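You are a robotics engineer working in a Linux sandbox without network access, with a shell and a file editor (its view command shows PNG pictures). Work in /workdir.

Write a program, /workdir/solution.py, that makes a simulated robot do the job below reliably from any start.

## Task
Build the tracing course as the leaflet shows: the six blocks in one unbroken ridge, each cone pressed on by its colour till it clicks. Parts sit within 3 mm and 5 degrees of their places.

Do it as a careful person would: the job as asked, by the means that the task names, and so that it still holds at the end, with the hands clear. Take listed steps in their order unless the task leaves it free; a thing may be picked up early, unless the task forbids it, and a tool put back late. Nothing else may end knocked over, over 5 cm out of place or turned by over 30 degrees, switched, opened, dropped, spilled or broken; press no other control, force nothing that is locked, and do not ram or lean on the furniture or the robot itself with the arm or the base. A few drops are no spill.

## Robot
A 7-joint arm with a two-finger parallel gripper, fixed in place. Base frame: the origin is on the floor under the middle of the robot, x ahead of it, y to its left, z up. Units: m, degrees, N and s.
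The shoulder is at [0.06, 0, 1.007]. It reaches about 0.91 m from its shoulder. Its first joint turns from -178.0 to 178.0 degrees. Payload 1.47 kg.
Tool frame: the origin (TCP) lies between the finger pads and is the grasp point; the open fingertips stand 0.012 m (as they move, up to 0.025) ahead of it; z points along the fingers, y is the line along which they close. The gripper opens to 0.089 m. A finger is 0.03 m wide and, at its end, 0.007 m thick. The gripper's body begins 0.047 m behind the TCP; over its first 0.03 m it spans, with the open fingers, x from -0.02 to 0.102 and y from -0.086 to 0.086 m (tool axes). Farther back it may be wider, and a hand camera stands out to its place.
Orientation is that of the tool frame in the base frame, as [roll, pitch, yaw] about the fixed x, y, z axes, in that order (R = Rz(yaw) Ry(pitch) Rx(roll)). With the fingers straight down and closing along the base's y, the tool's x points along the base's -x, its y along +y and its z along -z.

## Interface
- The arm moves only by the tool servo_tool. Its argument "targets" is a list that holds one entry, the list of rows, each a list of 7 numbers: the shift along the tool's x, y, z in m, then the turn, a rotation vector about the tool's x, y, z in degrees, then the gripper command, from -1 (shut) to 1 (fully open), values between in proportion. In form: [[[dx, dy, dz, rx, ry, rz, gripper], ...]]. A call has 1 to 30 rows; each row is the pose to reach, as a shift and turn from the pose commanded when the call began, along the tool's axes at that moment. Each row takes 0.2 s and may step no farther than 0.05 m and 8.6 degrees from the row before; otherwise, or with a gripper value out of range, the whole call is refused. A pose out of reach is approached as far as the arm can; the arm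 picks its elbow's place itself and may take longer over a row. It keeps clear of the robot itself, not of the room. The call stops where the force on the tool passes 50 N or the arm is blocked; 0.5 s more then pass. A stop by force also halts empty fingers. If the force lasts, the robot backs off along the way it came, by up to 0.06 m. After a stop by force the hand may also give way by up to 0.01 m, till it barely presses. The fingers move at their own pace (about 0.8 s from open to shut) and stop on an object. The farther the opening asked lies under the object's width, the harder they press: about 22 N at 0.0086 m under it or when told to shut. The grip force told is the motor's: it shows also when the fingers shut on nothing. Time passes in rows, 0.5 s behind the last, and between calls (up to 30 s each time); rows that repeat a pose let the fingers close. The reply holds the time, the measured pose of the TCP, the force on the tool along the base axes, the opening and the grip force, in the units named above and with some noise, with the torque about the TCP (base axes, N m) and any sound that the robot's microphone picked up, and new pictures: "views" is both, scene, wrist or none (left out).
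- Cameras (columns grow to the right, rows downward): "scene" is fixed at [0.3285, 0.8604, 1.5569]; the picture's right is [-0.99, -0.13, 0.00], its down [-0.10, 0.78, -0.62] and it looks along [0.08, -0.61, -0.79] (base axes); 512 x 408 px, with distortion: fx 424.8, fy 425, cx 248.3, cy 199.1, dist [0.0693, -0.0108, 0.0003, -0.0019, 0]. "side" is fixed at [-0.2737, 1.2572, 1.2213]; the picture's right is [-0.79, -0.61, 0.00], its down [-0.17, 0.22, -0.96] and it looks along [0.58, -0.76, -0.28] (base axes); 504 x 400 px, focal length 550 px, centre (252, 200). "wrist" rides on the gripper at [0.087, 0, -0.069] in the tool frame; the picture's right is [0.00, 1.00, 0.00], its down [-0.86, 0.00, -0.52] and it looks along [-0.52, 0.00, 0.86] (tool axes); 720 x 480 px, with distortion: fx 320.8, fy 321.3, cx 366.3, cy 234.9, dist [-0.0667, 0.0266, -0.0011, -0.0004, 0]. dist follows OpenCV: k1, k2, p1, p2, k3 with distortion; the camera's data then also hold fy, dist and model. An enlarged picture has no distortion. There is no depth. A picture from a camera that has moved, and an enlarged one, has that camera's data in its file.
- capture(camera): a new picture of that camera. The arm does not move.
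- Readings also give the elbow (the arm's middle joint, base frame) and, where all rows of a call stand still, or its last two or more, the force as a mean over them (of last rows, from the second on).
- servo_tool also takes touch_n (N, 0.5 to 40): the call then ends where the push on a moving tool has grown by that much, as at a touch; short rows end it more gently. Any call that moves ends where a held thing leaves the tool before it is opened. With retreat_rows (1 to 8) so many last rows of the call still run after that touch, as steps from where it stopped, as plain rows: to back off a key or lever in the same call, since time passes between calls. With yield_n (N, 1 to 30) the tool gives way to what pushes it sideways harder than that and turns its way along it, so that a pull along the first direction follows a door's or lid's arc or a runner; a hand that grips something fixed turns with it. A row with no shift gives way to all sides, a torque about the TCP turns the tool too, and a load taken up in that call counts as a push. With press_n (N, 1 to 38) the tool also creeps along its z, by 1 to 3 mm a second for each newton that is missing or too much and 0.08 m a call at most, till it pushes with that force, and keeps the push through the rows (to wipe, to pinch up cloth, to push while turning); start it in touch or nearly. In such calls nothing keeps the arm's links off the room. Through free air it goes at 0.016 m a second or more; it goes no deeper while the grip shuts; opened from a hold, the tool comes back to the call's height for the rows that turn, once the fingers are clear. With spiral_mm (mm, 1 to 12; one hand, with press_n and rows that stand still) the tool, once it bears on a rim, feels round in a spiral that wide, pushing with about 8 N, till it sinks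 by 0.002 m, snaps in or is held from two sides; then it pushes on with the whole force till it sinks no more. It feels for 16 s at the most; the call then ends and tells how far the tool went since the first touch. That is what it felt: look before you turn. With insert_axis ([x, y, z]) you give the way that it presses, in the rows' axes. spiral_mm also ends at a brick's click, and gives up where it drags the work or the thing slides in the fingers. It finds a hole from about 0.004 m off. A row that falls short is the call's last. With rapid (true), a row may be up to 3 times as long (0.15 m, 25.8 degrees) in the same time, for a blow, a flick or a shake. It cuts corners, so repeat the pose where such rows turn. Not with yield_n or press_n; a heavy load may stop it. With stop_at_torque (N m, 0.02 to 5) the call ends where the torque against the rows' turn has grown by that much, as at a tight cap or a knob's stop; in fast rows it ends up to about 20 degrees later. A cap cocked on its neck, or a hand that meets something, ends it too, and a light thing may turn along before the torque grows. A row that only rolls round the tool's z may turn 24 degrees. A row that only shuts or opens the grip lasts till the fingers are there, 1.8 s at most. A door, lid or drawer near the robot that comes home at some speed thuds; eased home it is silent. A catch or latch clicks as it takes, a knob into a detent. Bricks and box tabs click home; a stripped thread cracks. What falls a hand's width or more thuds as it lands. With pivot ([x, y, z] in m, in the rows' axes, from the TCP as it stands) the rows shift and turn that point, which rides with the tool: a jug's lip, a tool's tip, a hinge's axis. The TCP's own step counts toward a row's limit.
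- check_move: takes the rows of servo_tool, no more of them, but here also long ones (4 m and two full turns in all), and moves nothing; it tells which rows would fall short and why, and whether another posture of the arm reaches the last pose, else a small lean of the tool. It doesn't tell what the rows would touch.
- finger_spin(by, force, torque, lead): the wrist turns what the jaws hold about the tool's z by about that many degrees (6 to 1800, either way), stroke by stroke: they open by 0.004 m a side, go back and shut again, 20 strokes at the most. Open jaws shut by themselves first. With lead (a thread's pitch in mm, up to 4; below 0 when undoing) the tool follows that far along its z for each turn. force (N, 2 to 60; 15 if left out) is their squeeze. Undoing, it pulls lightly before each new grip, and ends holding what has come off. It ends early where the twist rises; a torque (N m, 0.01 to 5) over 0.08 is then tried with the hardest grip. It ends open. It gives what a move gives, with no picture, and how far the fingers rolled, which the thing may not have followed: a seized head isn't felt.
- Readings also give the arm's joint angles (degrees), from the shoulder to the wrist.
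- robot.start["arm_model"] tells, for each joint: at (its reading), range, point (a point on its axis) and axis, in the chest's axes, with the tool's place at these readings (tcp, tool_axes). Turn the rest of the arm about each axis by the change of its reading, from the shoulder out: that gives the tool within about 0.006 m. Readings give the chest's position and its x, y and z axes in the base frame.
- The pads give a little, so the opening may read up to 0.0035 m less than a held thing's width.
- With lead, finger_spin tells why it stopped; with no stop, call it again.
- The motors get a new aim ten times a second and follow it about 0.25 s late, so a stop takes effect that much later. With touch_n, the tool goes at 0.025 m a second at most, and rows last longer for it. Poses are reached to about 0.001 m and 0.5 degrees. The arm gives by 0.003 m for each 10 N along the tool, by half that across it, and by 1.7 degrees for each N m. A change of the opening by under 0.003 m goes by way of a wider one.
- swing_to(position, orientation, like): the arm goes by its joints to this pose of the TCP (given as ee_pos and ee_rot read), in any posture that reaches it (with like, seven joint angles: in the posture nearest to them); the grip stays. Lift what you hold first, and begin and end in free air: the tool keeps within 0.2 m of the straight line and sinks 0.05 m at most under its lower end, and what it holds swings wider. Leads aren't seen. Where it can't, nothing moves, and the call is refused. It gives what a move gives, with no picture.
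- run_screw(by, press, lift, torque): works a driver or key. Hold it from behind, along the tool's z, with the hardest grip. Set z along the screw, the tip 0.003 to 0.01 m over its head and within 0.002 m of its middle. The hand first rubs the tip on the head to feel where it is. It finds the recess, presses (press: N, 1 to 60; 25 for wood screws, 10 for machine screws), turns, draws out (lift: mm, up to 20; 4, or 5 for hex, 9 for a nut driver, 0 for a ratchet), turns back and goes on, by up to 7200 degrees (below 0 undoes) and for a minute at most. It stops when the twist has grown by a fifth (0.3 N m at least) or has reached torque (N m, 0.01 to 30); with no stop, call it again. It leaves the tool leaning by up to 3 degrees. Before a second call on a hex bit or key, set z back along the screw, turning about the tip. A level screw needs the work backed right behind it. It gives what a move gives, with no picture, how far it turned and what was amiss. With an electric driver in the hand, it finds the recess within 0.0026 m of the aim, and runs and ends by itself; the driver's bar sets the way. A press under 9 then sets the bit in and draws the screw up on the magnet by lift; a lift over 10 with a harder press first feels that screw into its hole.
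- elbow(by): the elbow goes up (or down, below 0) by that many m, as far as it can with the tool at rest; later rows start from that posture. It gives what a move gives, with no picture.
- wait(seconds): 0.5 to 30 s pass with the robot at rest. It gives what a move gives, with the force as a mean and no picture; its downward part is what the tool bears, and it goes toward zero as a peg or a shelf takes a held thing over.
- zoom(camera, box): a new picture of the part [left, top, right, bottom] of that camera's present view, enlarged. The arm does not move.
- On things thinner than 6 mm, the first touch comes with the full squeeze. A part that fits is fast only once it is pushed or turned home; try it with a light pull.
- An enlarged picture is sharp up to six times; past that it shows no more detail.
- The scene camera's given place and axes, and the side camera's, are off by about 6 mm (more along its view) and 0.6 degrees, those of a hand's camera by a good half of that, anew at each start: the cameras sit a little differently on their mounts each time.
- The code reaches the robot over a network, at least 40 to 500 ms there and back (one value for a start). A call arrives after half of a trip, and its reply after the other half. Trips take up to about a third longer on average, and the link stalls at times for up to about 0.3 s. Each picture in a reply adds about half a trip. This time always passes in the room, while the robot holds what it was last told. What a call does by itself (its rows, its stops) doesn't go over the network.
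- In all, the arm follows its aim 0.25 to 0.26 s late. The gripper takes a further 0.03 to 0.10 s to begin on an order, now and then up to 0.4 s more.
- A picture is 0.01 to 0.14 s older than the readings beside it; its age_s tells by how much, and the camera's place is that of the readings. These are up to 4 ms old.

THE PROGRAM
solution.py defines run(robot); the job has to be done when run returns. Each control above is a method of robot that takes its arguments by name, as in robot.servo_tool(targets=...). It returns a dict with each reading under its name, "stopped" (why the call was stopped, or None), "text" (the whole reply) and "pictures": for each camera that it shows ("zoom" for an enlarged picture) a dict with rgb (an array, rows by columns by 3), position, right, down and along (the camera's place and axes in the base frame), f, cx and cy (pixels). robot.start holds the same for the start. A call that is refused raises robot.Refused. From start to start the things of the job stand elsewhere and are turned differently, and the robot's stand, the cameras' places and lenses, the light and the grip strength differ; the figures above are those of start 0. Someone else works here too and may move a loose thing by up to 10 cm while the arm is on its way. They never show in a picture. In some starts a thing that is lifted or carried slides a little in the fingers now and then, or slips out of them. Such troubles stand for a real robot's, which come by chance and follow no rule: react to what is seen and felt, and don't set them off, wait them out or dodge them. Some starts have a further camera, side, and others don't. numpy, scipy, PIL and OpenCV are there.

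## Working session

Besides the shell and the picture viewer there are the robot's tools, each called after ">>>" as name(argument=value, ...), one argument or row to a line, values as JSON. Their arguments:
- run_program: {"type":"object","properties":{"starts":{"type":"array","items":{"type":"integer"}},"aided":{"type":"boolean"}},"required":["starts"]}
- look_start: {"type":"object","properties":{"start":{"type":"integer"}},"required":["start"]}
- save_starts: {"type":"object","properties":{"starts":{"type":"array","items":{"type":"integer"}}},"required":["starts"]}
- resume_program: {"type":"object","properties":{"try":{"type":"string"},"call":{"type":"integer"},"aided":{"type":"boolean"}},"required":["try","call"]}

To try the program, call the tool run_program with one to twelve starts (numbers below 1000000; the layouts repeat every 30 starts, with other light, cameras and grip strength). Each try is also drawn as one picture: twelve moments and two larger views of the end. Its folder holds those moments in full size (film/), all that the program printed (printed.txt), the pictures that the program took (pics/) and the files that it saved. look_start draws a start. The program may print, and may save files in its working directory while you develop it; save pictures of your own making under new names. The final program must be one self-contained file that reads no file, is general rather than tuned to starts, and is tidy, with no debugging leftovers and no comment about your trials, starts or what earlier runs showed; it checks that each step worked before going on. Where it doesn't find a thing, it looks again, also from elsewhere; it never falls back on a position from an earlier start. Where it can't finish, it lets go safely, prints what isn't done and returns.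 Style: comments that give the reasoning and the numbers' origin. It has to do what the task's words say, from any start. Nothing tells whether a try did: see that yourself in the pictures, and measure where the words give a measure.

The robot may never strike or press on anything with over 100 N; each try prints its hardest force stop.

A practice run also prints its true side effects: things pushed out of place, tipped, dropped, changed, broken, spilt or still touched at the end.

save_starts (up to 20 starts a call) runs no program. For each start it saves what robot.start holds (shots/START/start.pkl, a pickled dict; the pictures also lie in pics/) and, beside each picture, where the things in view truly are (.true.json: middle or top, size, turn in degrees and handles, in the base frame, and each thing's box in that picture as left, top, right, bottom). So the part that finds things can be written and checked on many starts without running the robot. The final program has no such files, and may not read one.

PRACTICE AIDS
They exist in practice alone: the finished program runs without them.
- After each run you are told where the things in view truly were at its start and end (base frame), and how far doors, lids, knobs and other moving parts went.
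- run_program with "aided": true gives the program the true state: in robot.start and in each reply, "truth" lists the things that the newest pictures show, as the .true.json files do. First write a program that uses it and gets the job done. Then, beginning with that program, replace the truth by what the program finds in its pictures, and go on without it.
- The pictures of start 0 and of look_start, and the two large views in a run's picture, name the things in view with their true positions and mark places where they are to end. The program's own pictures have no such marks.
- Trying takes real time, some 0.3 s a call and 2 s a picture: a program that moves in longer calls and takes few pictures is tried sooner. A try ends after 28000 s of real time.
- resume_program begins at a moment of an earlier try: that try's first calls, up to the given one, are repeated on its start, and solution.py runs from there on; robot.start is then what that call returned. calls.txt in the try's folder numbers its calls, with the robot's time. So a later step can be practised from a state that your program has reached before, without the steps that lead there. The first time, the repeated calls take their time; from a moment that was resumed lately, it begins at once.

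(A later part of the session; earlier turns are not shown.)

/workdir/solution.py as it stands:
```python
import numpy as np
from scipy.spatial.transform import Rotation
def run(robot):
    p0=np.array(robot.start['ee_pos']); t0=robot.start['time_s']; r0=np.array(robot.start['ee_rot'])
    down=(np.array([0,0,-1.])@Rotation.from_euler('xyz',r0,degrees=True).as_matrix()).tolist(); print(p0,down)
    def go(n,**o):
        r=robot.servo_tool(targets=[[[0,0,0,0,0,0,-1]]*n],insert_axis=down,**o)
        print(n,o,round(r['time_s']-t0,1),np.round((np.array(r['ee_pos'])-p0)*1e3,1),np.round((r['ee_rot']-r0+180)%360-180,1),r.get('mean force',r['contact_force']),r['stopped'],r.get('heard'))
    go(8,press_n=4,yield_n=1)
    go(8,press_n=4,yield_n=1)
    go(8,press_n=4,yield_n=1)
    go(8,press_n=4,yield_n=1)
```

```bash
cd /workdir && ls && cat mk.sh && wc -l src/*.py && awk 'length>110{print FILENAME": "FNR": "length}' src/*.py && ls runs | tail -15
```

```text
__pycache__
mk.sh
pics
runs
shots
solution.py
src
start0
w
#!/bin/bash
cd /workdir; cat src/*.py > solution.py
[ "$1" = dev ] && cat w/dev_tail.py >> solution.py
python3 -m pyflakes solution.py 2>/dev/null; python3 -m py_compile solution.py; wc -l solution.py
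   94 src/a_head.py
  315 src/b_shapes.py
  165 src/c1_views.py
  138 src/c2_fit.py
  172 src/c3_find.py
  180 src/d_arm.py
  390 src/e_plan.py
   87 src/f_world.py
  206 src/g_look.py
  226 src/h_job.py
 1973 total
src/g_look.py: 43: 111
022_start76
022_start77
022_start81
022_start84
022_start85
022_start86
022_start87
023_start84
024_start39
025_start86
026_start84
027_start39
028_start86
029_start75
030_start81
```

```bash
cd /workdir && cat src/a_head.py src/d_arm.py
```

```text
"""Build the tracing course: six blocks in the leaflet's order, then the two cones.

The hand camera surveys the bench and known shapes are fitted to its pictures; the
same fit calibrates the camera's mount. Every part is then taken with a grasp that a
collision and reach search allows, stood upright first if need be, measured in the
fingers, and pressed onto its tenon or pin. Lengths are in m, angles in degrees.
"""
import itertools
import re
from contextlib import suppress
from dataclasses import dataclass
from functools import cached_property, lru_cache

import cv2
import numpy as np
from scipy import ndimage
from scipy.linalg import block_diag
from scipy.optimize import linear_sum_assignment
from scipy.spatial import ConvexHull, cKDTree
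from scipy.spatial.transform import Rotation

MM = 0.001
X, Y, Z = np.eye(3)


class Trouble(Exception):
    """A step did not work; the caller looks again and tries anew."""


# ---------------------------------------------------------------- rigid motions

def frame(R=np.eye(3), p=(0, 0, 0)):
    """4x4 pose(s) from rotation(s) and position(s)."""
    R, p = np.asarray(R, float), np.asarray(p, float)
    T = np.zeros(np.broadcast_shapes(R.shape[:-2], p.shape[:-1]) + (4, 4))
    T[..., :3, :3], T[..., :3, 3], T[..., 3, 3] = R, p, 1
    return T


def rot(vector):
    """Rotation matrix (or matrices) of rotation vector(s) in degrees."""
    vector = np.asarray(vector, float)
    R = Rotation.from_rotvec(vector.reshape(-1, 3), degrees=True).as_matrix()
    return R.reshape(vector.shape[:-1] + (3, 3))


def rotvec(R):
    """Rotation vector(s) in degrees of rotation matrix (or matrices)."""
    vector = Rotation.from_matrix(R.reshape(-1, 3, 3)).as_rotvec(degrees=True)
    return vector.reshape(R.shape[:-2] + (3,))


def inv(T):
    return np.linalg.inv(T)


def apply(T, points):
    """Points (n, 3) moved by pose(s) T."""
    return points @ np.swapaxes(T[..., :3, :3], -1, -2) + T[..., None, :3, 3]


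def shifted(T, shift):
    return frame(T[..., :3, :3], T[..., :3, 3] + shift)


def nudged(T, step):
    """T shifted by step[:3] and turned about its own origin by step[3:] (radians)."""
    return frame(rot(np.degrees(step[..., 3:])) @ T[..., :3, :3], T[..., :3, 3] + step[..., :3])


def norm(v):
    return np.linalg.norm(v, axis=-1)


def unit(v):
    return v / np.maximum(norm(v), 1e-12)[..., None]


def angle(a, b):
    return np.degrees(np.arccos(np.clip(np.sum(unit(a) * unit(b), -1), -1, 1)))


def swing(a, b):
    """The smallest rotation that takes direction a to direction b."""
    return rot(unit(np.cross(a, b)) * np.asarray(angle(a, b))[..., None])


def flat(x, y, z, yaw):
    return frame(rot(np.multiply.outer(yaw, Z)), np.stack(np.broadcast_arrays(x, y, z), -1))


def grid(*axes):
    return np.stack(np.meshgrid(*axes, indexing='ij'), -1).reshape(-1, len(axes))



# ---------------------------------------------------------------- the arm

ROW_SHIFT, ROW_TURN, CALL_ROWS = 0.04, 8.0, 30      # a little under the rows' limits


class Arm:
    """Kinematics from the robot's own model, and moves in base coordinates."""

    def __init__(self, robot, listener):
        self.robot, self.listener = robot, listener
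        model = robot.start['arm_model']
        chest = frame(np.transpose(robot.start['chest axes']), robot.start['chest position'])
        self.rest = np.array(model['at'])
        self.points = apply(chest, np.array(model['point']))
        self.axes = unit(np.array(model['axis']) @ chest[:3, :3].T)
        self.tcp = chest @ frame(np.transpose(model['tool_axes']), model['tcp'])
        self.low, self.high = np.transpose(model['range']) + [[4], [-4]]
        self.low[3] = 33            # the elbow is straight at 23: keep 2.5 mm of reach in hand
        self.shoulder = self.points[0]
        # The wrist is where the tool's axis passes nearest to the sixth joint.
        self.wrist_back = (self.tcp[:3, 3] - self.points[5]) @ self.tcp[:3, 2]
        wrist = self.tcp[:3, 3] - self.wrist_back * self.tcp[:3, 2]
        self.wrist_reach = norm(np.diff([self.shoulder, self.points[3], self.points[5], wrist], axis=0)).sum()
        self.grip = 1.0
        self.failures = []          # tool poses not to be planned for again
        self.read(robot.start)

    def read(self, reply):
        R = Rotation.from_euler('xyz', reply['ee_rot'], degrees=True).as_matrix()
        self.pose = frame(R, reply['ee_pos'])
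        self.joints = np.array(reply['joint angles'], float)
        self.gap = reply['finger_gap']
        self.stopped = reply['stopped']
        for sound in re.findall(r'\w+', reply.get('heard') or ''):
            self.listener(sound)

    def chain(self, joints):
        """For postures (n, 7): each joint's place and axis, and the tool's pose."""
        turns = rot(self.axes * (joints - self.rest)[..., None])
        links = frame(turns, self.points - np.einsum('njab,jb->nja', turns, self.points))
        for i in range(1, 7):
            links[:, i] = links[:, i - 1] @ links[:, i]
        R = links[..., :3, :3]
        return (np.einsum('njab,jb->nja', R, self.points) + links[..., :3, 3],
                np.einsum('njab,jb->nja', R, self.axes), links[:, 6] @ self.tcp)

    def solve(self, poses, joints=None, steps=30):
        """Postures that reach the poses (n, 4, 4), and whether they do.

        From given postures the joints move as little as they can, as the robot's own
        do. Otherwise it takes the usual posture: the arm in the upright plane through
        the wrist, and the last joint wherever it falls.
        """
        free = joints is None
        if free:
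            out = poses[:, :3, 3] - 0.2 * poses[:, :3, 2] - self.shoulder
            joints = np.tile([0.0, 20, 0, 100, 0, 55, 0], (len(poses), 1))
            joints[:, 0] = np.degrees(np.arctan2(out[:, 1], out[:, 0]))
            tool = self.chain(joints)[2][:, :3, :3]
            rest = np.swapaxes(swing(tool[..., 2], poses[:, :3, 2]) @ tool, 1, 2) @ poses[:, :3, :3]
            joints[:, 6] = np.degrees(np.arctan2(rest[:, 1, 0], rest[:, 0, 0]))
        weight = np.array([1, 1, 1, 0.3, 0.3, 0.3])             # 1 rad counts as 0.3 m
        for step in range(steps + 1):
            points, axes, tool = self.chain(joints)
            turn = rotvec(poses[:, :3, :3] @ np.swapaxes(tool[:, :3, :3], 1, 2))
            error = np.c_[poses[:, :3, 3] - tool[:, :3, 3], np.radians(turn)] * weight
            if step == steps:
                return joints, norm(error) < 1.5 * MM
            J = np.concatenate([np.cross(axes, tool[:, None, :3, 3] - points), axes], 2) * weight
            # The spare freedom keeps the elbow up and the forearm unrolled; a joint
            # at its end leaves the work to the others.
            wish = np.radians(joints) * [0, 0, -0.2, 0, -0.05, 0, 0] * (free and step < steps - 4)
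            push = np.einsum('njk,nk->nj', J, error)
            J[((joints <= self.low) & (push < 0)) | ((joints >= self.high) & (push > 0))] = 0
            rest = error - np.einsum('njk,nj->nk', J, wish)
            gram = np.swapaxes(J, 1, 2) @ J + 2e-4 * np.eye(6)
            change = np.degrees(wish + (J @ np.linalg.solve(gram, rest[..., None]))[..., 0])
            joints = joints + change / np.maximum(1, abs(change).max(1, keepdims=True) / 20)
            if free and step < steps // 2:
                joints[:, 6] = (joints[:, 6] + 180) % 360 - 180
            joints = np.clip(joints, self.low, self.high)

    def strain(self, joints):
        """From 0 up to 1 as a posture nears a joint's limit, or a straight wrist."""
        spare = np.minimum(joints - self.low, self.high - joints).min(-1)
        return np.clip(1 - np.minimum(spare / 12, abs(joints[:, 5]) / 25), 0, 1)

    def follow(self, path, joints):
        """Postures along a path of near poses, or None if the arm cannot follow it."""
        postures = []
        for pose in path:
            found, reached = self.solve(pose[None], joints[None], steps=6)
            if not reached[0] or abs(found[0] - joints).max() > 40:
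                return None
            joints = found[0]
            postures.append(joints)
        return np.array(postures)

    def rows(self, path):
        steps = inv(self.pose) @ np.asarray(path)
        turns = rotvec(steps[:, :3, :3])
        for before, turn in zip(turns, turns[1:]):      # carry on past half a turn
            if norm(turn - before) > 180:
                turn -= 360 * unit(turn)
        return np.c_[steps[:, :3, 3], turns, np.full(len(steps), self.grip)]

    def can_follow(self, path):
        """The robot's own verdict on reach and on clashes with itself."""
        picks = np.unique(np.linspace(0, len(path) - 1, 24).round().astype(int))
        reply = self.robot.check_move(targets=[self.rows(path)[picks].tolist()])
        return 'would fall short' not in reply

    def failed_at(self, tools):
        """Which tool poses are much like one that has failed before."""
        alike = np.zeros(len(tools), bool)
        for failure in self.failures:
            miss = departure(tools, failure)
            alike |= (norm(miss[:, :3]) < 20 * MM) & (norm(miss[:, 3:]) < np.radians(8))
        return alike

    def call(self, rows, **options):
        """A stop is expected only of a call that feels its way, as the options ask."""
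        self.read(self.robot.servo_tool(targets=[np.asarray(rows).tolist()], **options))
        if self.stopped and not options:
            raise Trouble(self.stopped)

    def run(self, path, **options):
        """Go through near poses and settle; ends early, with .stopped set, at a touch.

        Rows count from the commanded pose, which in free air is the measured one.
        """
        path = [*path, path[-1]]
        while path:
            rows = self.rows(path[:CALL_ROWS])
            # Far from the call's first pose, rotation vectors overstate a row's turn.
            late = (norm(rows[1:, 3:6]) > 170) | (norm(np.diff(rows[:, 3:6], axis=0)) > 8.5)
            count = 1 + np.argmax([*late, True])
            self.call(rows[:count], **options)
            path = [] if self.stopped else path[count:]

    def move(self, pose, shift=ROW_SHIFT, **options):
        self.run(line(self.pose, pose, shift), **options)

    def rise(self, pose):
        """Go up to this pose, unless it is as good as reached."""
        if pose[2, 3] > self.pose[2, 3] + 3 * MM:
            self.move(pose, 20 * MM)

    def stay(self, rows, **options):
        """Rows that stand still: unlike a move, they add no error to the pose."""
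        self.call([[0, 0, 0, 0, 0, 0, self.grip]] * rows, **options)

    def set_gap(self, gap):
        grip = float(np.clip(2 * gap / FULL_GAP - 1, -1, 1))
        if grip != self.grip:
            self.grip = grip
            self.stay(2)

    def lift_elbow(self):
        """Rows let the elbow wander to one side; this puts it back on top."""
        if abs(self.joints[2]) > 25:
            with suppress(self.robot.Refused):
                self.read(self.robot.elbow(by=0.3))

    def swing_to(self, pose):
        """Go by the joints to the usual posture for this pose, if the robot finds a way."""
        angles = Rotation.from_matrix(pose[:3, :3]).as_euler('xyz', degrees=True)
        with suppress(self.robot.Refused):
            self.read(self.robot.swing_to(position=pose[:3, 3].tolist(), orientation=angles.tolist(),
                                          like=self.solve(pose[None])[0][0].tolist()))


def line(a, b, shift=ROW_SHIFT):
    """Poses from a (left out) to b, a row apart."""
    turn, way = rotvec(b[:3, :3] @ a[:3, :3].T), b[:3, 3] - a[:3, 3]
    count = int(max(norm(way) / shift, norm(turn) / ROW_TURN)) + 1
    shares = np.arange(1, count + 1)[:, None] / count
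    return frame(rot(shares * turn) @ a[:3, :3], a[:3, 3] + shares * way)
```

```bash
cd /workdir && cat src/h_job.py
```

```text
# ---------------------------------------------------------------- the job

APPROACH = 16 * MM      # a part pauses this high over the plate, to be measured against it
MOST_STEPS, MOST_ROUNDS = 40, 16


class Builder:
    """Takes the parts to their seats, and checks each thing that it does."""

    def __init__(self, robot):
        self.arm = Arm(robot, self.hear)
        self.world = World(self.arm.shoulder)
        self.eyes = Eyes(robot, self.arm, self.world)
        self.step = None            # the step under way
        self.held = None            # its part's pose in the tool frame, while in the fingers
        self.steps = self.vain_surveys = 0

    def hear(self, sound):
        """A cone snaps as it goes home and pops as it comes off: the one nearer the hand."""
        world = self.world
        if sound in ('snap', 'pop') and world.base_pose is not None:
            cone = min(world.parts[-2:], key=lambda part: norm((world.seat_of(part) - self.arm.pose)[:3, 3]))
            if sound == 'snap':
                world.clicked.add(cone)
            else:
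                world.clicked.discard(cone)

    def carried(self):
        """The held part and its pose."""
        return self.step.part, self.arm.pose @ self.held

    def grips(self):
        """The pads give, so the opening may read up to 3.5 mm under the part's width."""
        return -4 * MM < self.arm.gap - self.step.width < 2 * MM

    def descend(self, tool):
        """Go straight down to this tool pose, and stop at any touch on the way.

        A long move ends up to 3 mm off and a short one 1 mm, so the legs grow shorter.
        """
        arm = self.arm
        way = way_up(tool)
        for left in 38 * MM, 10 * MM, 0:
            height = arm.pose[2, 3] - tool[2, 3]
            if height > left + 3 * MM or not left:
                over = shifted(tool, way * height)
                arm.run([*line(arm.pose, over, 5 * MM), *line(over, shifted(tool, way * left), 5 * MM)],
                        touch_n=4)
                if arm.stopped and arm.pose[2, 3] > tool[2, 3] + 2.5 * MM:
                    arm.failures.append(tool)
                    raise Trouble('something is in the way')

    def pick(self):
        arm, step, world = self.arm, self.step, self.world
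        arm.set_gap(step.width + OPENING)
        travel(arm, world, step.start @ step.grasp)
        view = self.eyes.look()
        step.start = world.poses[step.part] = self.eyes.confirm(step.part, step.start, view)
        self.eyes.check_clear(view, step.start[:3, 3])
        tool = step.start @ step.grasp
        self.descend(tool)
        arm.set_gap(0)
        if not self.grips():
            arm.failures.append(tool)
            raise Trouble(f'the {step.part.name} is not gripped right')
        # The pads centre the part across; along them, the arm's own miss stays.
        miss = (inv(arm.pose) @ tool)[:3, 3]
        self.held = shifted(inv(step.grasp), miss * [1, 0, 1])
        del world.poses[step.part]
        world.clicked.discard(step.part)

    def look_at_held(self):
        """Take a picture, and find the part in the fingers."""
        if not self.grips():
            raise Trouble(f'the {self.step.part.name} has slipped')
        view = self.eyes.look()
        held = self.eyes.held_pose(self.step.part, self.held, view)
        if held is None:
            self.held = shifted(self.held, 20 * MM * Z)     # it may hang from the tips
            raise Trouble(f'the {self.step.part.name} does not show in the fingers')
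        self.held = held
        return view

    def carry_over(self, pose):
        """Carry the part to over this pose, and see that there is room for it."""
        travel(self.arm, self.world, pose @ inv(self.held), apply(self.held, self.step.part.corners))
        view = self.look_at_held()
        self.eyes.check_clear(view, pose[:3, 3], [self.carried()])
        return view

    def set_down(self, pose):
        """Lay the held part down at this pose, by feel from 5 mm over it."""
        self.carry_over(pose)
        self.descend(shifted(pose @ inv(self.held), 5 * MM * Z))
        self.world.poses[self.step.part] = pose
        self.let_down()

    def let_down(self):
        """Lower the held part till it touches, and let go."""
        pose = self.arm.pose
        self.arm.move(shifted(pose, Z * (self.world.bench - pose[2, 3])), MM, touch_n=2)
        self.release()

    def release(self):
        self.held = None
        self.arm.set_gap(self.step.width + OPENING)
        self.arm.rise(raised(self.arm.pose, self.world.floor()))

    def seat(self):
        """Bring the held part to its seat and press it home.

        Part and base are found in one picture, so the camera's own error drops out.
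        """
        arm, world, part = self.arm, self.world, self.step.part
        seat = inv(world.base_pose) @ self.step.end         # for a cone, with its spin
        view = self.carry_over(self.step.end)
        base = self.eyes.base_pose(view, *self.carried(), world.base_pose)
        terrain = world.terrain()
        terrain.ground -= 2 * MM
        if hand_cost(terrain, base @ seat @ inv(self.held), self.step.width, True) == np.inf:
            raise Trouble(f'the {part.name} has slid too far in the fingers')
        # Neighbours stand 1 mm apart: come down 3 mm farther off, then close up.
        beside = [part.seat[0, 3] - other.seat[0, 3] for other in world.seated]
        approach = frame(p=[3 * MM * sum(np.sign(x) for x in beside if abs(x) < 40 * MM), 0, APPROACH])
        approach = part.seat @ approach @ inv(part.seat) @ seat
        self.descend(base @ approach @ inv(self.held))
        for _ in range(3):
            view = self.look_at_held()
            base = self.eyes.base_pose(view, *self.carried(), base)
            if self.insert(base @ seat):
                break
            arm.move(base @ approach @ inv(self.held), 4 * MM, touch_n=8)
        else:
            arm.failures.append(arm.pose)
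            raise Trouble(f'the {part.name} does not go home')
        world.note(part, world.seat_of(part))
        self.release()
        self.inspect(part, base)

    def insert(self, place):
        """Lower the part onto its tenon or pin. Whether it went home."""
        arm, part = self.arm, self.step.part
        tool, up = place @ inv(self.held), place[:3, 2]
        over = shifted(tool, (TENON_HEIGHT + 3 * MM) * up)
        arm.run([*line(arm.pose, over, 2 * MM), *line(over, shifted(tool, -3 * MM * up), MM)], touch_n=3)

        def height():
            return (arm.pose[:3, 3] - tool[:3, 3]) @ up

        def on_rim():
            return height() > TENON_HEIGHT - 3 * MM

        def is_home(within):
            return part in self.world.clicked if part.is_cone else height() < within

        down = (-up @ arm.pose[:3, :3]).tolist()
        if height() > TENON_HEIGHT + 2.5 * MM:
            return False
        # On the rim, first let the chamfer lead it in: a spiral can drag the loose base.
        if on_rim():
            arm.stay(20, press_n=4, yield_n=1, insert_axis=down)
        if on_rim():
            arm.stay(3, press_n=4, spiral_mm=3, insert_axis=down)
        if not (on_rim() or is_home(2 * MM)):
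            arm.stay(8, press_n=12 if part.is_cone else 5, insert_axis=down)
            arm.stay(5, press_n=1, insert_axis=down)
        return is_home(4 * MM)      # heights are known to 2 mm

    def inspect(self, part, base):
        """See that the part just let go of sits in its seat."""
        view = self.eyes.look()
        place = self.eyes.base_pose(view, part, base @ part.seat, base) @ part.seat
        if apart(part, self.eyes.confirm(part, place, view), place) > 2.5 * MM:
            raise Trouble(f'the {part.name} does not sit right')

    def recover(self):
        """After trouble, end with empty fingers over the bench."""
        arm = self.arm
        if self.held is not None and arm.gap > 10 * MM:
            try:
                self.set_down(self.step.start)      # where it came from there was room
            except Trouble:
                self.let_down()
        if self.step:
            self.release()
        self.step = None

    def build(self):
        """Go on from a fresh survey. True once a survey shows no more to be done."""
        world = self.world
        self.eyes.survey()
        # An unseen part could be anywhere in the way. Only after surveys from every
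        # turn of the ring does it count as lost.
        missing = [part for part in world.parts if part not in world.poses]
        self.vain_surveys = self.vain_surveys + 1 if missing else 0
        if 0 < self.vain_surveys <= len(RING_TURNS):
            raise Trouble(f'the {missing[0].name} is not found')
        steps_before = self.steps
        for part in world.loose():
            while part not in missing and part not in world.seated and self.steps < MOST_STEPS:
                self.step = next_step(world, self.arm, part)
                self.steps += 1
                self.pick()
                if self.step.is_seat:
                    self.seat()
                else:
                    self.set_down(self.step.end)
        return self.steps == steps_before


def run(robot):
    builder = Builder(robot)
    for _ in range(MOST_ROUNDS):
        try:
            if builder.build():
                break
        except (Trouble, robot.Refused) as trouble:
            print(f'Looking again: {trouble}.')
            with suppress(Trouble, robot.Refused):
                builder.recover()
    else:
        print('Giving up, without a last look at the course.')
    left = [part.name for part in builder.world.loose()]
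    print(f'Not in place: {", ".join(left)}.' if left else 'All parts are in place.')
```

```bash
cd /workdir && cat src/g_look.py src/f_world.py; cat w/dev_tail.py
```

```text
# ---------------------------------------------------------------- looking

SURE, PLAUSIBLE = 0.3, 0.05     # scores of judge(); wrong shapes and places score under 0
FAINT = -0.3                    # the base's rim can vanish in shade; a wrong place scores -0.8
RING_TURNS = 0, 20, -20         # by which the ring of stands is turned, survey by survey


class Eyes:
    """Looks with the hand camera and keeps the world up to date."""

    def __init__(self, robot, arm, world):
        self.robot, self.arm, self.world = robot, arm, world
        self.gains, self.mount = np.ones(3), np.eye(4)
        self.on_tool = inv(arm.pose) @ View(robot.start['pictures']['wrist'], 1).told
        self.surveys = 0
        self.oddities = []          # spots of stray colour that a survey has looked into

    def capture(self, camera='wrist'):
        return self.robot.capture(camera=camera)['pictures'][camera]

    def view(self, picture):
        view = View(picture, self.gains, (make_hand(self.arm.gap), inv(self.on_tool)))
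        view.camera = view.told @ self.mount
        return view

    def look(self):
        return self.view(self.capture())

    def pictures_of(self, target, stands):
        """Pictures of the target from those of the stands that the arm can take.

        A stand is the camera's side (0 is beyond the target, as seen from the robot),
        its height over the target, and the slants of its view to try.
        """
        out = unit((target - self.arm.shoulder) * [1, 1, 0])
        pictures, terrain = [], self.world.terrain()
        for side, height, slants in stands[::1 if self.arm.joints[6] < 0 else -1]:
            for slant in slants:
                right = rot(side * Z) @ np.cross(out, Z)
                along = rot(-slant * right) @ -Z
                camera = frame(np.c_[right, np.cross(along, right), along], target + along * height / along[2])
                tool = raised(camera @ inv(self.on_tool), self.world.floor())
                if not (self.arm.solve(tool[None])[1][0]
                        and hand_cost(terrain, tool, BLOCK_LENGTH, True) == 0):
                    continue
                with suppress(Trouble):
                    travel(self.arm, self.world, tool)
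                    pictures.append(self.capture())
                    break
        return pictures

    def find_kit(self):
        """Roughly where the board is: by the fixed camera, or else by a sweep of the hand's."""
        world = self.world
        if world.board_pose is not None:
            return world.board_pose[:3, 3]
        middle = np.r_[world.shoulder[:2], world.bench + BOARD_THICK]
        pictures = [self.capture('scene')]
        if self.surveys:
            for side in range(-120, 121, 40):
                pictures += self.pictures_of(middle + rot(side * Z) @ X * 0.5, [(0, 0.5, (0, -15))])
        views = [View(picture, white_balance(picture['rgb'])) for picture in pictures]
        return search_board(Plan(views, middle, 0.9, 10 * MM))[0][:3, 3]

    def survey(self):
        """Find everything anew, from a ring of stands that is turned a little each time."""
        self.arm.rise(raised(self.arm.pose, self.world.floor()))
        self.arm.set_gap(0)         # shut fingers hide least
        middle = self.find_kit()
        turn = RING_TURNS[self.surveys % len(RING_TURNS)]
        self.surveys += 1
        stands = [(side + turn, 0.38, (28, 20, 12, 36)) for side in (-135, -45, 45, 135)]
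        stands.insert(2, (turn, 0.52, (0, -10)))
        pictures = self.pictures_of(middle, stands)
        if len(pictures) < 3:
            self.world.board_pose = None
            raise Trouble('the kit cannot be seen from enough sides')
        self.gains = white_balance(np.concatenate([picture['rgb'] for picture in pictures]))
        views = [self.view(picture) for picture in pictures]
        self.locate_fixtures(views, middle)
        self.locate_parts(views)

    def locate_fixtures(self, views, middle):
        world = self.world
        board, score = search_board(Plan(views, middle, 0.3, 5 * MM))
        if score < 0.4:
            world.board_pose = None
            raise Trouble('the board is not found')
        middle, (x, y, _) = board[:3, 3], board[:3, 3] - world.shoulder
        base, _ = search_base(Plan(views, middle + 8 * MM * Z, 0.45, 4 * MM))
        leaflet, _ = search_leaflet(Plan(views, middle - BOARD_THICK * Z, 0.6, 6 * MM),
                                    np.degrees(np.arctan2(y, x)))
        # Board and leaflet stand level; the base may lie aslant over the board's edge.
        level, aslant = stiffness(0.05, [0.05, 0.05, 10]), stiffness(0.02, [3, 3, 10])
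        course, reaches = world.course(), (10, 8, 6, 4, 3, 2, 2, 2)
        if world.base_pose is not None:     # blocks on it mislead the search: try more guesses
            guesses = [world.base_pose, *shifted(base, np.outer([0, -12 * MM], Z))]
            guesses = fit(course, guesses, views, aslant, (), reaches)
            base = guesses[judge(course, guesses, views, ()).argmax()]
        things = [(world.board, board, level), (course, base, aslant), (world.leaflet, leaflet, level)]
        mount, (board, base, leaflet) = calibrate(things, views, self.mount, reaches)
        if judge(course, base[None], views, ())[0] < FAINT:
            raise Trouble('the base is not found')
        self.mount, world.bench = mount, board[2, 3] - BOARD_THICK
        world.board_pose, world.leaflet_pose = board, leaflet
        world.move_base(base)

    def locate_parts(self, views):
        """First the parts in their seats, then the plain ones, then the rest from nearer."""
        world = self.world
        world.poses = dict(world.placed(world.loose()))
        for part in list(world.seated):
            pose, score = self.refit(part, world.poses[part], views, stiffness(MM, 0.7))
            world.note(part, pose)
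            if score < PLAUSIBLE or part not in world.seated:
                world.seated.discard(part)
                del world.poses[part]
        for part, (pose, score, lead) in find_parts(world, views, FLAT).items():
            if score > SURE and lead > 0.1 and lies_flat(part, pose):
                world.note(part, pose)
            else:
                stands = [(side, 0.2, (30, 15, 45)) for side in (-110, 0, 110)]
                views += map(self.view, self.pictures_of(pose[:3, 3], stands))
        for part, (pose, score, _) in find_parts(world, views, ASLANT).items():
            if score > PLAUSIBLE:
                world.note(part, pose)

    def refit(self, part, pose, views, prior):
        others = self.world.placed([part])
        poses = fit(part, pose, views, prior, others, (10, 6, 4, 3, 2, 2))
        return poses[0], judge(part, poses, views, others)[0]

    def confirm(self, part, pose, view):
        """The pose of a part that is due here, made exact.

        One picture tells little of depth, so the height and tilt are kept nearly as known.
        """
        pose, score = self.refit(part, pose, [view], stiffness([5 * MM, 5 * MM, 0.5 * MM], [1, 1, 8]))
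        if score < PLAUSIBLE:
            raise Trouble(f'the {part.name} is not where it was')
        return pose

    def check_clear(self, view, spot, held=()):
        """Make sure that no part has turned up within 70 mm of where the hand will go down."""
        world = self.world
        near = Shape()
        near.piece([circle(70 * MM, z) for z in (0, 40 * MM)])
        stray = (view.vivid & view.cover([(near, frame(p=spot))])
                 & ~view.cover([*world.coloured(), *held, *view.fingers()], 8))
        stray = ndimage.binary_opening(stray, np.ones((9, 9)))      # 5 mm across at the least
        if stray.any() and not any(norm(spot - other) < 20 * MM for other in self.oddities):
            self.oddities.append(spot)
            raise Trouble('something has been moved')

    def held_pose(self, part, guess, view):
        """Where the part is in the tool frame, or None if it does not show there.

        The pads fix it across; along them it may have slid or turned. One picture
        tells little of depth, so a slide counts only if it fits clearly better, and
        the more so the longer it is.
        """
        tool = view.told @ inv(self.on_tool)
        firm = stiffness([0.7 * MM, MM, 0.7 * MM], 0.3, tool[:3, :3])
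        loose = stiffness([2 * MM, MM, 2 * MM], [0.5, 5, 0.5], tool[:3, :3])
        slides = grid(np.array([-5, 0, 5]) * MM, [0], np.arange(0, 31, 6) * MM,
                      [0], np.radians([-15, 0, 15]), [0])

        def distance(shape, pose):
            return norm(view.local(apply(pose, shape.centre[None]))[0])

        nearer = [other for other in self.world.placed([part])
                  if distance(*other) < distance(part, tool @ guess) + 10 * MM]
        slid = tool @ nudged(np.eye(4), slides) @ guess
        for reaches in (12, 8, 5), (3, 2, 2):
            slid = fit(part, slid, [view], loose, nearer, reaches, held=True)
        unmoved = fit(part, tool @ guess, [view], firm, nearer, (8, 5, 3, 2, 2), held=True)
        poses = np.concatenate([unmoved, slid])
        scores = judge(part, poses, [view], nearer, held=True)
        scores[1:] -= np.maximum(0.12, apart(part, slid, unmoved[0]) / (80 * MM))
        return inv(tool) @ poses[scores.argmax()] if scores.max() > SURE else None

    def base_pose(self, view, part, pose, guess):
        """The base as this picture shows it behind the part that is being seated.

        It may have been nudged, or rocked over the board's edge. But a close picture
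        may show no cross edge at all, so a move counts only if it fits better, and
        the more so the longer it is.
        """
        world = self.world
        course, others = world.course([part]), [*world.placed([part, *world.seated]), (part, pose)]
        near, far = (4, 3, 2, 2), (12, 8, 5, 3, 2, 2)
        unmoved = stiffness([MM, MM, 0.2 * MM], [0.1, 0.05, 0.5], guess[:3, :3])
        pushed = stiffness([5 * MM, 5 * MM, 0.2 * MM], [0.1, 0.05, 3], guess[:3, :3])
        rocked = stiffness(5 * MM, [0.1, 3, 3], guess[:3, :3])
        poses = np.concatenate([fit(course, guess, [view], prior, others, reaches)
                                for prior, reaches in ((unmoved, near), (pushed, far), (rocked, far))])
        scores = judge(course, poses, [view], others) - [0, 0, 0.15]
        if scores.max() < FAINT:
            raise Trouble('the base is not where it was')
        seats = poses @ part.seat
        found = poses[np.argmax(scores - apart(part, seats, seats[0]) / (50 * MM))]
        if apart(course, found, world.base_pose) > 2 * MM:
            world.move_base(found)
        return found


# ---------------------------------------------------------------- what is where

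BENCH_GUESS = 0.74      # a usual bench height, to begin the search from


class World:
    """The things on the bench, as last seen."""

    def __init__(self, shoulder):
        self.shoulder = shoulder
        self.parts, self.base, self.patches = make_parts(), make_base(), make_patches()
        self.board, self.leaflet = make_board(), make_leaflet()
        self.bench = BENCH_GUESS
        self.board_pose = self.base_pose = self.leaflet_pose = None
        self.poses, self.seated, self.clicked = {}, set(), set()

    def floor(self):
        """The height for crossing the bench; over the leaflet's top till that is found."""
        return self.bench + (OVER_ALL if self.leaflet_pose is None else TRAVEL)

    def seat_of(self, part):
        return self.base_pose @ part.seat

    def note(self, part, pose):
        """Record where a part is seen. In its seat it has 0.4 mm of play; the task allows 3."""
        self.seated.discard(part)
        self.poses[part] = settled(part, pose)
        if apart(part, pose, self.seat_of(part)) < 2.5 * MM and (part in self.clicked or not part.is_cone):
            self.seated.add(part)
            self.poses[part] = self.seat_of(part)

    def move_base(self, pose):
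        self.base_pose = pose
        self.poses.update({part: self.seat_of(part) for part in self.seated})

    def course(self, without=()):
        return make_course(self.base, tuple(part for part in self.parts
                                            if part in self.seated and part not in without))

    def loose(self):
        return [part for part in self.parts if part not in self.seated]

    def placed(self, without=()):
        """(shape, pose) pairs of the parts whose places are known."""
        return [(part, pose) for part, pose in self.poses.items() if part not in without]

    def coloured(self):
        """(shape, pose) pairs of all that is known to bear the parts' colours."""
        return [(self.leaflet, self.leaflet_pose), (self.patches, self.base_pose), *self.placed()]

    def levels(self, spot):
        """The heights that a part's lowest corner may rest at, near this spot."""
        levels = []
        for pose, size in ((self.base_pose, [BASE_LENGTH, BASE_WIDTH]),
                           (self.board_pose, [BOARD_LENGTH, BOARD_WIDTH])):
            x, y, _ = apply(inv(pose), np.array([[*spot, pose[2, 3]]]))[0]
            outside = (abs(np.array([x, y])) - np.divide(size, 2)).max()
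            if outside < 5 * MM:
                levels.append(apply(pose, np.array([[x, y, 0]]))[0, 2])
            if outside < -15 * MM:
                return levels
        return levels + [self.bench]

    def terrain(self, without=()):
        fixtures = [(self.board, self.board_pose), (self.base, self.base_pose),
                    (self.leaflet, self.leaflet_pose)]
        things = [thing for thing in fixtures if thing[1] is not None] + self.placed(without)
        return Terrain(things, self.bench, self.shoulder)

    def free_spots(self, part, count=4):
        """Spots on the board with room round them, those at an easy reach first."""
        ticks = [np.arange(-size / 2 + 35 * MM, size / 2 - 34 * MM, 10 * MM)
                 for size in (BOARD_LENGTH, BOARD_WIDTH)]
        spots = apply(self.board_pose, grid(*ticks, [0]))
        beside = abs(apply(inv(self.base_pose), spots)[:, :2]) - [BASE_LENGTH / 2, BASE_WIDTH / 2]
        room = norm(np.maximum(beside, 0))
        for other, pose in self.placed([part]):
            room = np.minimum(room, norm(spots[:, None, :2] - apply(pose, other.corners)[:, :2]).min(1))
        merit = np.minimum(room, 70 * MM) - 0.2 * abs(norm(spots[:, :2] - self.shoulder[:2]) - 0.47)
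        merit[room < 40 * MM] = -np.inf
        chosen = []
        while len(chosen) < count and merit.max() > -np.inf:
            chosen.append(spots[merit.argmax()])
            merit[norm(spots - chosen[-1]) < 60 * MM] = -np.inf
        return chosen


# ==== development logging (not part of the final file)
import pickle, time as _time
np.set_printoptions(precision=1, suppress=True, linewidth=200)
_LOG = []; _S = {'truth': {}, 't': 0.0}
_NAME = {'green cone': 'start cone', 'red cone': 'finish cone'}
def _p(*a): _LOG.append(f"{_S['t']:6.1f} " + ' '.join(str(x) for x in a)); open('log.txt', 'a').write(_LOG[-1] + '\n')
class _Robot:
    def __init__(s, r): s.r = r; s.start = r.start; s.Refused = r.Refused; s.n = 0
    def __getattr__(s, k):
        f = getattr(s.r, k)
        def g(**kw):
            p0 = _S['b'].arm.pose if 'b' in _S else None
            rep = f(**kw); s.n += 1; miss = ''
            if k == 'servo_tool' and not rep['stopped']:
                r = np.array(kw['targets'][0][-1]); T = p0 @ frame(rot(r[3:6]), r[:3])
                R = Rotation.from_euler('xyz', rep['ee_rot'], degrees=True).as_matrix()
                miss = f"L {norm(r[:3]) * 1e3:.0f} {norm(r[3:6]):.0f} miss {(rep['ee_pos'] - T[:3, 3]) * 1e3} {norm(rotvec(R @ T[:3, :3].T)):.1f}"
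            _S['t'] = rep.get('time_s', _S['t'])
            for t in rep.get('truth', []): _S['truth'][t['name']] = t
            if k in ('servo_tool', 'swing_to', 'elbow'):
                o = {a: b for a, b in kw.items() if a not in ('targets', 'position', 'orientation', 'like', 'insert_axis')}
                _p(f'#{s.n}', k[:5], len(kw.get('targets', [[]])[0]), o or '', np.array(rep['ee_pos']) * 1e3, 'F', np.array(rep.get('mean force', rep['contact_force'])), 'gap', rep['finger_gap'], 'q', np.round(rep['joint angles']).astype(int), miss, (rep['stopped'] or '')[:70], rep.get('heard', ''))
            if k == 'check_move' and 'would fall short' in rep: _p('check_move', rep['text'][:300].replace('\n', ' | '))
            return rep
        return g
def _err(part, pose):
    t = _S['truth'].get(_NAME.get(part.name, part.name))
    if not t: return ''
    c = apply(pose, (part.corners.max(0) + part.corners.min(0))[None] / 2)[0]
    return f"err {(c - t['centre']) * 1e3} tilt {angle(pose[:3, 2], Z):.0f}/{t['tilt']}"
def _wrap(cls, name, after):
    f = getattr(cls, name)
    def g(*a, **k):
        r = f(*a, **k); after(r, *a); return r
    setattr(cls, name, g)
_judge = judge
def judge(part, poses, views, others, held=False):
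    r = _judge(part, poses, views, others, held); _S['score'] = r.max()
    if len(views) == 1: _p('   judge', getattr(part, 'name', 'base'), len(poses), '%.2f' % r.max())
    return r
_VIEWS = []
def _keep(r, self, picture):
    _VIEWS.append(dict(picture=picture, gap=self.arm.gap, gains=self.gains, mount=self.mount, on_tool=self.on_tool, t=_S['t'], truth=dict(_S['truth']),
                       poses={p.name: T for p, T in self.world.poses.items()}, fixtures=(self.world.board_pose, self.world.base_pose, self.world.leaflet_pose),
                       held=None if _S['b'].held is None else (_S['b'].step.part.name, _S['b'].held)))
    _p('   view', len(_VIEWS) - 1)
_wrap(Eyes, 'view', _keep)
_wrap(Eyes, 'confirm', lambda r, s, part, pose, view: _p('   confirm', part.name, 'moved', (r[:3, 3] - pose[:3, 3]) * 1e3, rotvec(r[:3, :3] @ pose[:3, :3].T), _err(part, r)))
_wrap(Eyes, 'held_pose', lambda r, s, part, g, view: _p('   held', None if r is None else ((r[:3, 3] - g[:3, 3]) * 1e3, rotvec(r[:3, :3] @ g[:3, :3].T), _err(part, s.arm.pose @ r))))
_wrap(Eyes, 'base_pose', lambda r, s, view, part, pose, g: _p("   base", (inv(g @ part.seat) @ r @ part.seat)[:3, 3] * 1e3, rotvec((inv(g) @ r)[:3, :3])))
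_wrap(Eyes, 'survey', lambda r, s: [_p('   survey', p.name, p in s.world.seated, _err(p, s.world.poses[p]) if p in s.world.poses else 'MISSING') for p in s.world.parts])
_find = find_parts
def find_parts(world, views, leans):
    t = _time.process_time(); r = _find(world, views, leans)
    _p('   find', len(views), {p.name[:4]: (round(float(a), 2), round(float(b), 2)) for p, (_, a, b) in r.items()}, 'cpu %.0f' % (_time.process_time() - t)); return r
_next = next_step
def next_step(world, arm, part):
    s = _next(world, arm, part); tl = lambda T: int(round(angle(T[:3, 2], -Z) * (1 if T[2, 0] > 0 else -1)))
    _p('STEP', s.part.name, 'seat' if s.is_seat else 'park', tl(s.start @ s.grasp), tl(s.end @ s.grasp), round(s.width * 1e3)); return s
def _ins(r, s, place):
    e = inv(place) @ s.arm.pose @ s.held
    _p('   insert', r, 'rel', e[:3, 3] * 1e3, rotvec(e[:3, :3])); _S.setdefault('ins', []).append(np.round(np.r_[(inv(s.world.base_pose)[:3, :3] @ place[:3, :3] @ e[:3, 3])] * 1e3, 1).tolist())
_wrap(Builder, 'insert', _ins)
_init = Builder.__init__
def _i(s, r): _init(s, r); _S['b'] = s
Builder.__init__ = _i
_ti = Trouble.__init__
def _t(s, *a): _ti(s, *a); _p('TROUBLE', *a)
Trouble.__init__ = _t
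_run = run
MOST_ROUNDS = 8
def run(robot):
    try: _run(_Robot(robot))
    finally:
        pickle.dump(_VIEWS, open('views.pkl', 'wb'))
        print('t', _S['t'], 'cpu %.0f' % _time.process_time(), 'steps', _S['b'].steps)
```

```bash
cd /workdir && cat w/lg.sh; ./w/lg.sh 022_start86 195 240 2>&1 | cut -c1-220 | head -80
```

```text
#!/bin/bash
# lg.sh run [from to] : compact log
f=/workdir/runs/$1/log.txt
if [ -z "$2" ]; then grep "STEP\|TROUBLE\|insert\|snap\|pop\|thud\|find [0-9]* {'\|MISSING\|check_move" $f | sed -e 's/ q \[[^]]*\]//' -e 's/; the commanded pose[a-z ]*one//' -e 's/; the commanded pose.*is  */ /' -e 's/F \[[^]]*\] gap [0-9.]*//' -e 's/  */ /g' | cut -c1-200
else awk -v a=$2 -v b=$3 '$1>=a && $1<=b' $f | sed -e 's/ q \[[^]]*\]//' -e 's/the force on the tool changed by as much as was ask[ed]*/touch/' -e 's/; the commanded pose.*is  */ /' -e 's/  */ /g' -e 's/array//g' | cut -c1-180; fi
 195.3 #95 servo 8 {'touch_n': 4} [429.5 277.2 859.6] F [-0.4 0.1 -0.4] gap 0.0221 L 25 0 miss [-0.3 -0.6 -0.5] 0.6 
 197.6 #96 servo 8 {'touch_n': 4} [429.6 277.4 832.7] F [-1.1 0. -0.3] gap 0.0221 L 28 1 miss [ 0. -0.4 0.6] 0.4 
 199.2 #97 servo 5 {'touch_n': 4} [429.5 278.1 821.6] F [ 0.2 0.1 -0.1] gap 0.0221 L 11 0 miss [-0. 0.3 -0.5] 0.4 
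 199.2 view 17
 199.2 judge step block 55 0.77
 199.2 held (([ 0.2, -0.1, 0.1]), ([0.1, 0.5, 0. ]), 'err [0.4 0.4 0.4] tilt 0/2')
 199.2 judge base 3 0.79
 199.2 base [-0.6 -0.5 -0.3] [ 0.1 -0. 0.1]
 203.9 #99 servo 19 {'touch_n': 3} [429.9 281.7 805.9] F [-0.2 0.6 0.9] gap 0.0221 stopped in row 18: touch 
 203.9 insert True rel [-0.1 0.6 -0. ] [ 0.2 -0.2 0.2]
 205.2 #100 servo 2 [430.8 281.9 805.7] F [ 0.1 0.1 -0.2] gap 0.0325 L 0 0 miss [ 0.9 0.2 -0.2] 0.0 
 206.9 #101 servo 5 [431.4 281.2 870.7] F [-0.4 0.4 0.6] gap 0.0325 L 64 0 miss [ 0.4 -0.7 0.7] 0.0 
 206.9 view 18
 206.9 judge base 3 0.74
 206.9 base [0.5 0.1 0.3] [-0.1 -0.1 -0.1]
 206.9 judge step block 1 0.86
 206.9 confirm step block moved [-0.3 -0.3 0.4] [ 0.5 -0.1 -0.1] err [-0.9 -1.2 1.5] tilt 1/1
 206.9 STEP hollow block park 0 0 22
 215.3 #104 servo 23 [563.7 257.1 874.8] F [-0.7 -0.2 0.6] gap 0.0325 L 136 170 miss [-1.2 0.1 0.3] 0.5 
 219.0 #105 servo 15 [638.6 200. 865.9] F [0.5 0.7 0.3] gap 0.0325 L 94 95 miss [ 0.3 -0.6 -0.2] 0.2 
 219.0 view 19
 219.0 judge hollow block 1 0.87
 219.0 confirm hollow block moved [ 0.8 0.7 -0.6] [ 0.2 -0.1 0.2] err [-0.1 -0.2 1.7] tilt 90/90
 222.8 #107 servo 14 {'touch_n': 4} [638.3 201.3 810.6] F [-0.2 -0.5 -1.1] gap 0.0325 L 55 0 miss [-0.7 0.1 -0.1] 0.3 
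 225.0 #108 servo 8 {'touch_n': 4} [639.1 201.6 782.6] F [-0.2 -0.4 -1.1] gap 0.0325 L 28 0 miss [ 0.1 0.4 -0.1] 0.3 
 226.5 #109 servo 4 {'touch_n': 4} [638.9 201.3 773.1] F [-0.2 0.6 -0.5] gap 0.0325 L 10 0 miss [-0.1 0. 0.4] 0.5 
 228.0 #110 servo 2 [638.8 201.3 773. ] F [-0.3 -0.1 0. ] gap 0.0 L 0 0 miss [-0.1 0. -0.1] 0.0 
 228.0 TROUBLE the hollow block is not gripped right
 229.5 #111 servo 2 [638.8 201.3 773. ] F [0.2 0. 0. ] gap 0.0318 L 0 0 miss [0. 0. 0.] 0.0 
 231.3 #112 servo 6 [638.2 201.4 866. ] F [-0.1 0.2 -0.2] gap 0.0318 L 93 0 miss [-0.5 0.6 -0.3] 0.0 
 232.8 #113 servo 2 [638.2 201.5 865.8] F [-0.4 -0.1 0.2] gap 0.0001 L 0 0 miss [ 0. 0.1 -0.2] 0.0 
 238.2 #115 servo 21 [ 539. 234.7 1002.8] F [0.8 0.3 0.3] gap 0.0001 L 172 162 miss [0.3 0.1 0.5] 0.3 
```

```bash
cd /workdir && cat w/vw.py | head -40; ./w/lg.sh 022_start86 238 330 | grep -v "servo\|judge" | head -40; ls runs/022_start86; cat runs/022_start86/printed.txt
```

```text
from lib import *
def views(run):
    D=pickle.load(open(glob.glob(f'/workdir/runs/{run}/views.pkl')[0],'rb')); out=[]
    for d in D:
        v=View(d['picture'],d['gains'],(make_hand(d['gap']),inv(d['on_tool']))); v.camera=v.told@d['mount']; v.d=d; v.tool=v.told@inv(d['on_tool']); out.append(v)
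    return out
PARTS={p.name:p for p in make_parts()}; BASE=make_base()
def things(v):
    t=[(PARTS[n],T) for n,T in v.d['poses'].items()]
    if v.d['held']: t.append((PARTS[v.d['held'][0]],v.tool@v.d['held'][1]))
    if v.d['fixtures'][1] is not None: t.append((BASE,v.d['fixtures'][1]))
    return t
if __name__=='__main__':
    V=views(sys.argv[1]); ims=[]
    mode=sys.argv[2]
    for i in map(int,sys.argv[3:]):
        if mode=='full': ims.append(draw(V[i],things(V[i])))
        else: ims.append(draw(V[i],things(V[i]),3,(290,190,440,350)))
    montage(ims,2 if mode=='full' else 3,'m.png')
def edgeimg(v,shape,pose,others=(),held=False,scale=1.5,lines=False):
    """edges coloured: green good, yellow unclear, red off"""
    import lib
    got={}
    orig=v.project
    cov=np.float32(v.cover(others,1))
    calls=[]
    v.project=lambda p:(calls.append(p),orig(p))[1]
    which,off,clear,J,_=measure(v,shape,pose[None],4,cov,held,lines)
    del v.project
    P=calls[-1][:,0]-[1e-4,0,0]; px=v.project(P); miss=off/np.maximum(1,norm(J[:,:3])*MM)
    s=clear*(1-np.minimum(miss**2,4))-(1-clear)
    im=cv2.resize(np.uint8(np.clip(v.rgb/255,0,1)**.7*255),None,fx=scale,fy=scale,interpolation=cv2.INTER_CUBIC)
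    for p,c,m in zip((px+.5)*scale-.5,clear,miss):
        col=(255,255,0) if c<.5 else (0,255,0) if abs(m)<.7 else (255,0,0) if m>0 else (0,0,255)
        cv2.circle(im,(int(round(p[0])),int(round(p[1]))),2,col,-1)
    return im
def eyes_at(v):
    """Eyes and World as they stood at this view"""
    w=World(np.array([.06,0,1.007])); w.board_pose,w.base_pose,w.leaflet_pose=v.d['fixtures']
    if w.board_pose is not None: w.bench=w.board_pose[2,3]-BOARD_THICK
 255.3 view 20
 255.3 view 21
 255.3 view 22
 255.3 view 23
 255.3 view 24
 255.3 find 5 {'holl': (0.93, 0.73), 'peak': (1.57, 1.51), 'wave': (1.36, 1.26), 'gree': (0.61, 0.69), 'red ': (0.54, 0.67)} cpu 5
 255.3 find 5 {} cpu 0
 255.3 survey ramp block True err [ 0. -1.3 0.6] tilt 1/1
 255.3 survey arch block True err [-0.7 -1.1 0.5] tilt 1/1
 255.3 survey step block True err [-0.3 -0.8 0.8] tilt 1/1
 255.3 survey hollow block False err [-1.3 -1.8 1.2] tilt 90/90
 255.3 survey peak block False err [ 0.1 -0.2 0.3] tilt 0/0
 255.3 survey wave block False err [-0.6 -2. 0.7] tilt 0/0
 255.3 survey green cone False err [ 0.5 -2.1 1.4] tilt 90/90
 255.3 survey red cone False err [ 1. -0.4 1.3] tilt 90/90
 255.3 STEP hollow block park -30 60 22
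 275.8 view 25
 275.8 confirm hollow block moved [0.6 0.1 0.2] [-0. 0.4 0.1] err [-0.8 -1.7 1.3] tilt 90/90
 292.8 view 26
 292.8 held (([-0.2, -0.1, 0.9]), ([ 0. , -0.1, 0.3]), 'err [-0.4 -0.2 -0.4] tilt 1/1')
 301.9 STEP hollow block seat 0 -1 22
 309.8 view 27
 309.8 confirm hollow block moved [-0.1 -0.7 -0.5] [ 0.1 -0.1 0. ] err [-0.4 -0.3 0.5] tilt 0/0
 322.1 view 28
 322.1 held (([-1.2, -0.1, 0.4]), ([ 0.1, -0.2, 0.3]), 'err [-0.3 0.1 0.8] tilt 1/0')
 322.1 base [-0.3 -0.5 -0.2] [0. 0. 0.]
 329.1 view 29
 329.1 held (([ 0.1, -0.1, 0. ]), ([0.1, 0.1, 0.2]), 'err [ 0.5 -0.4 -0.2] tilt 0/0')
 329.1 base [-0.3 0.1 -0.2] [-0. 0. -0.1]
calls.txt
film
film.png
log.txt
pics
printed.txt
solution.py
views.pkl
Looking again: the hollow block is not gripped right.
All parts are in place.
t 557.4 cpu 61 steps 12
```

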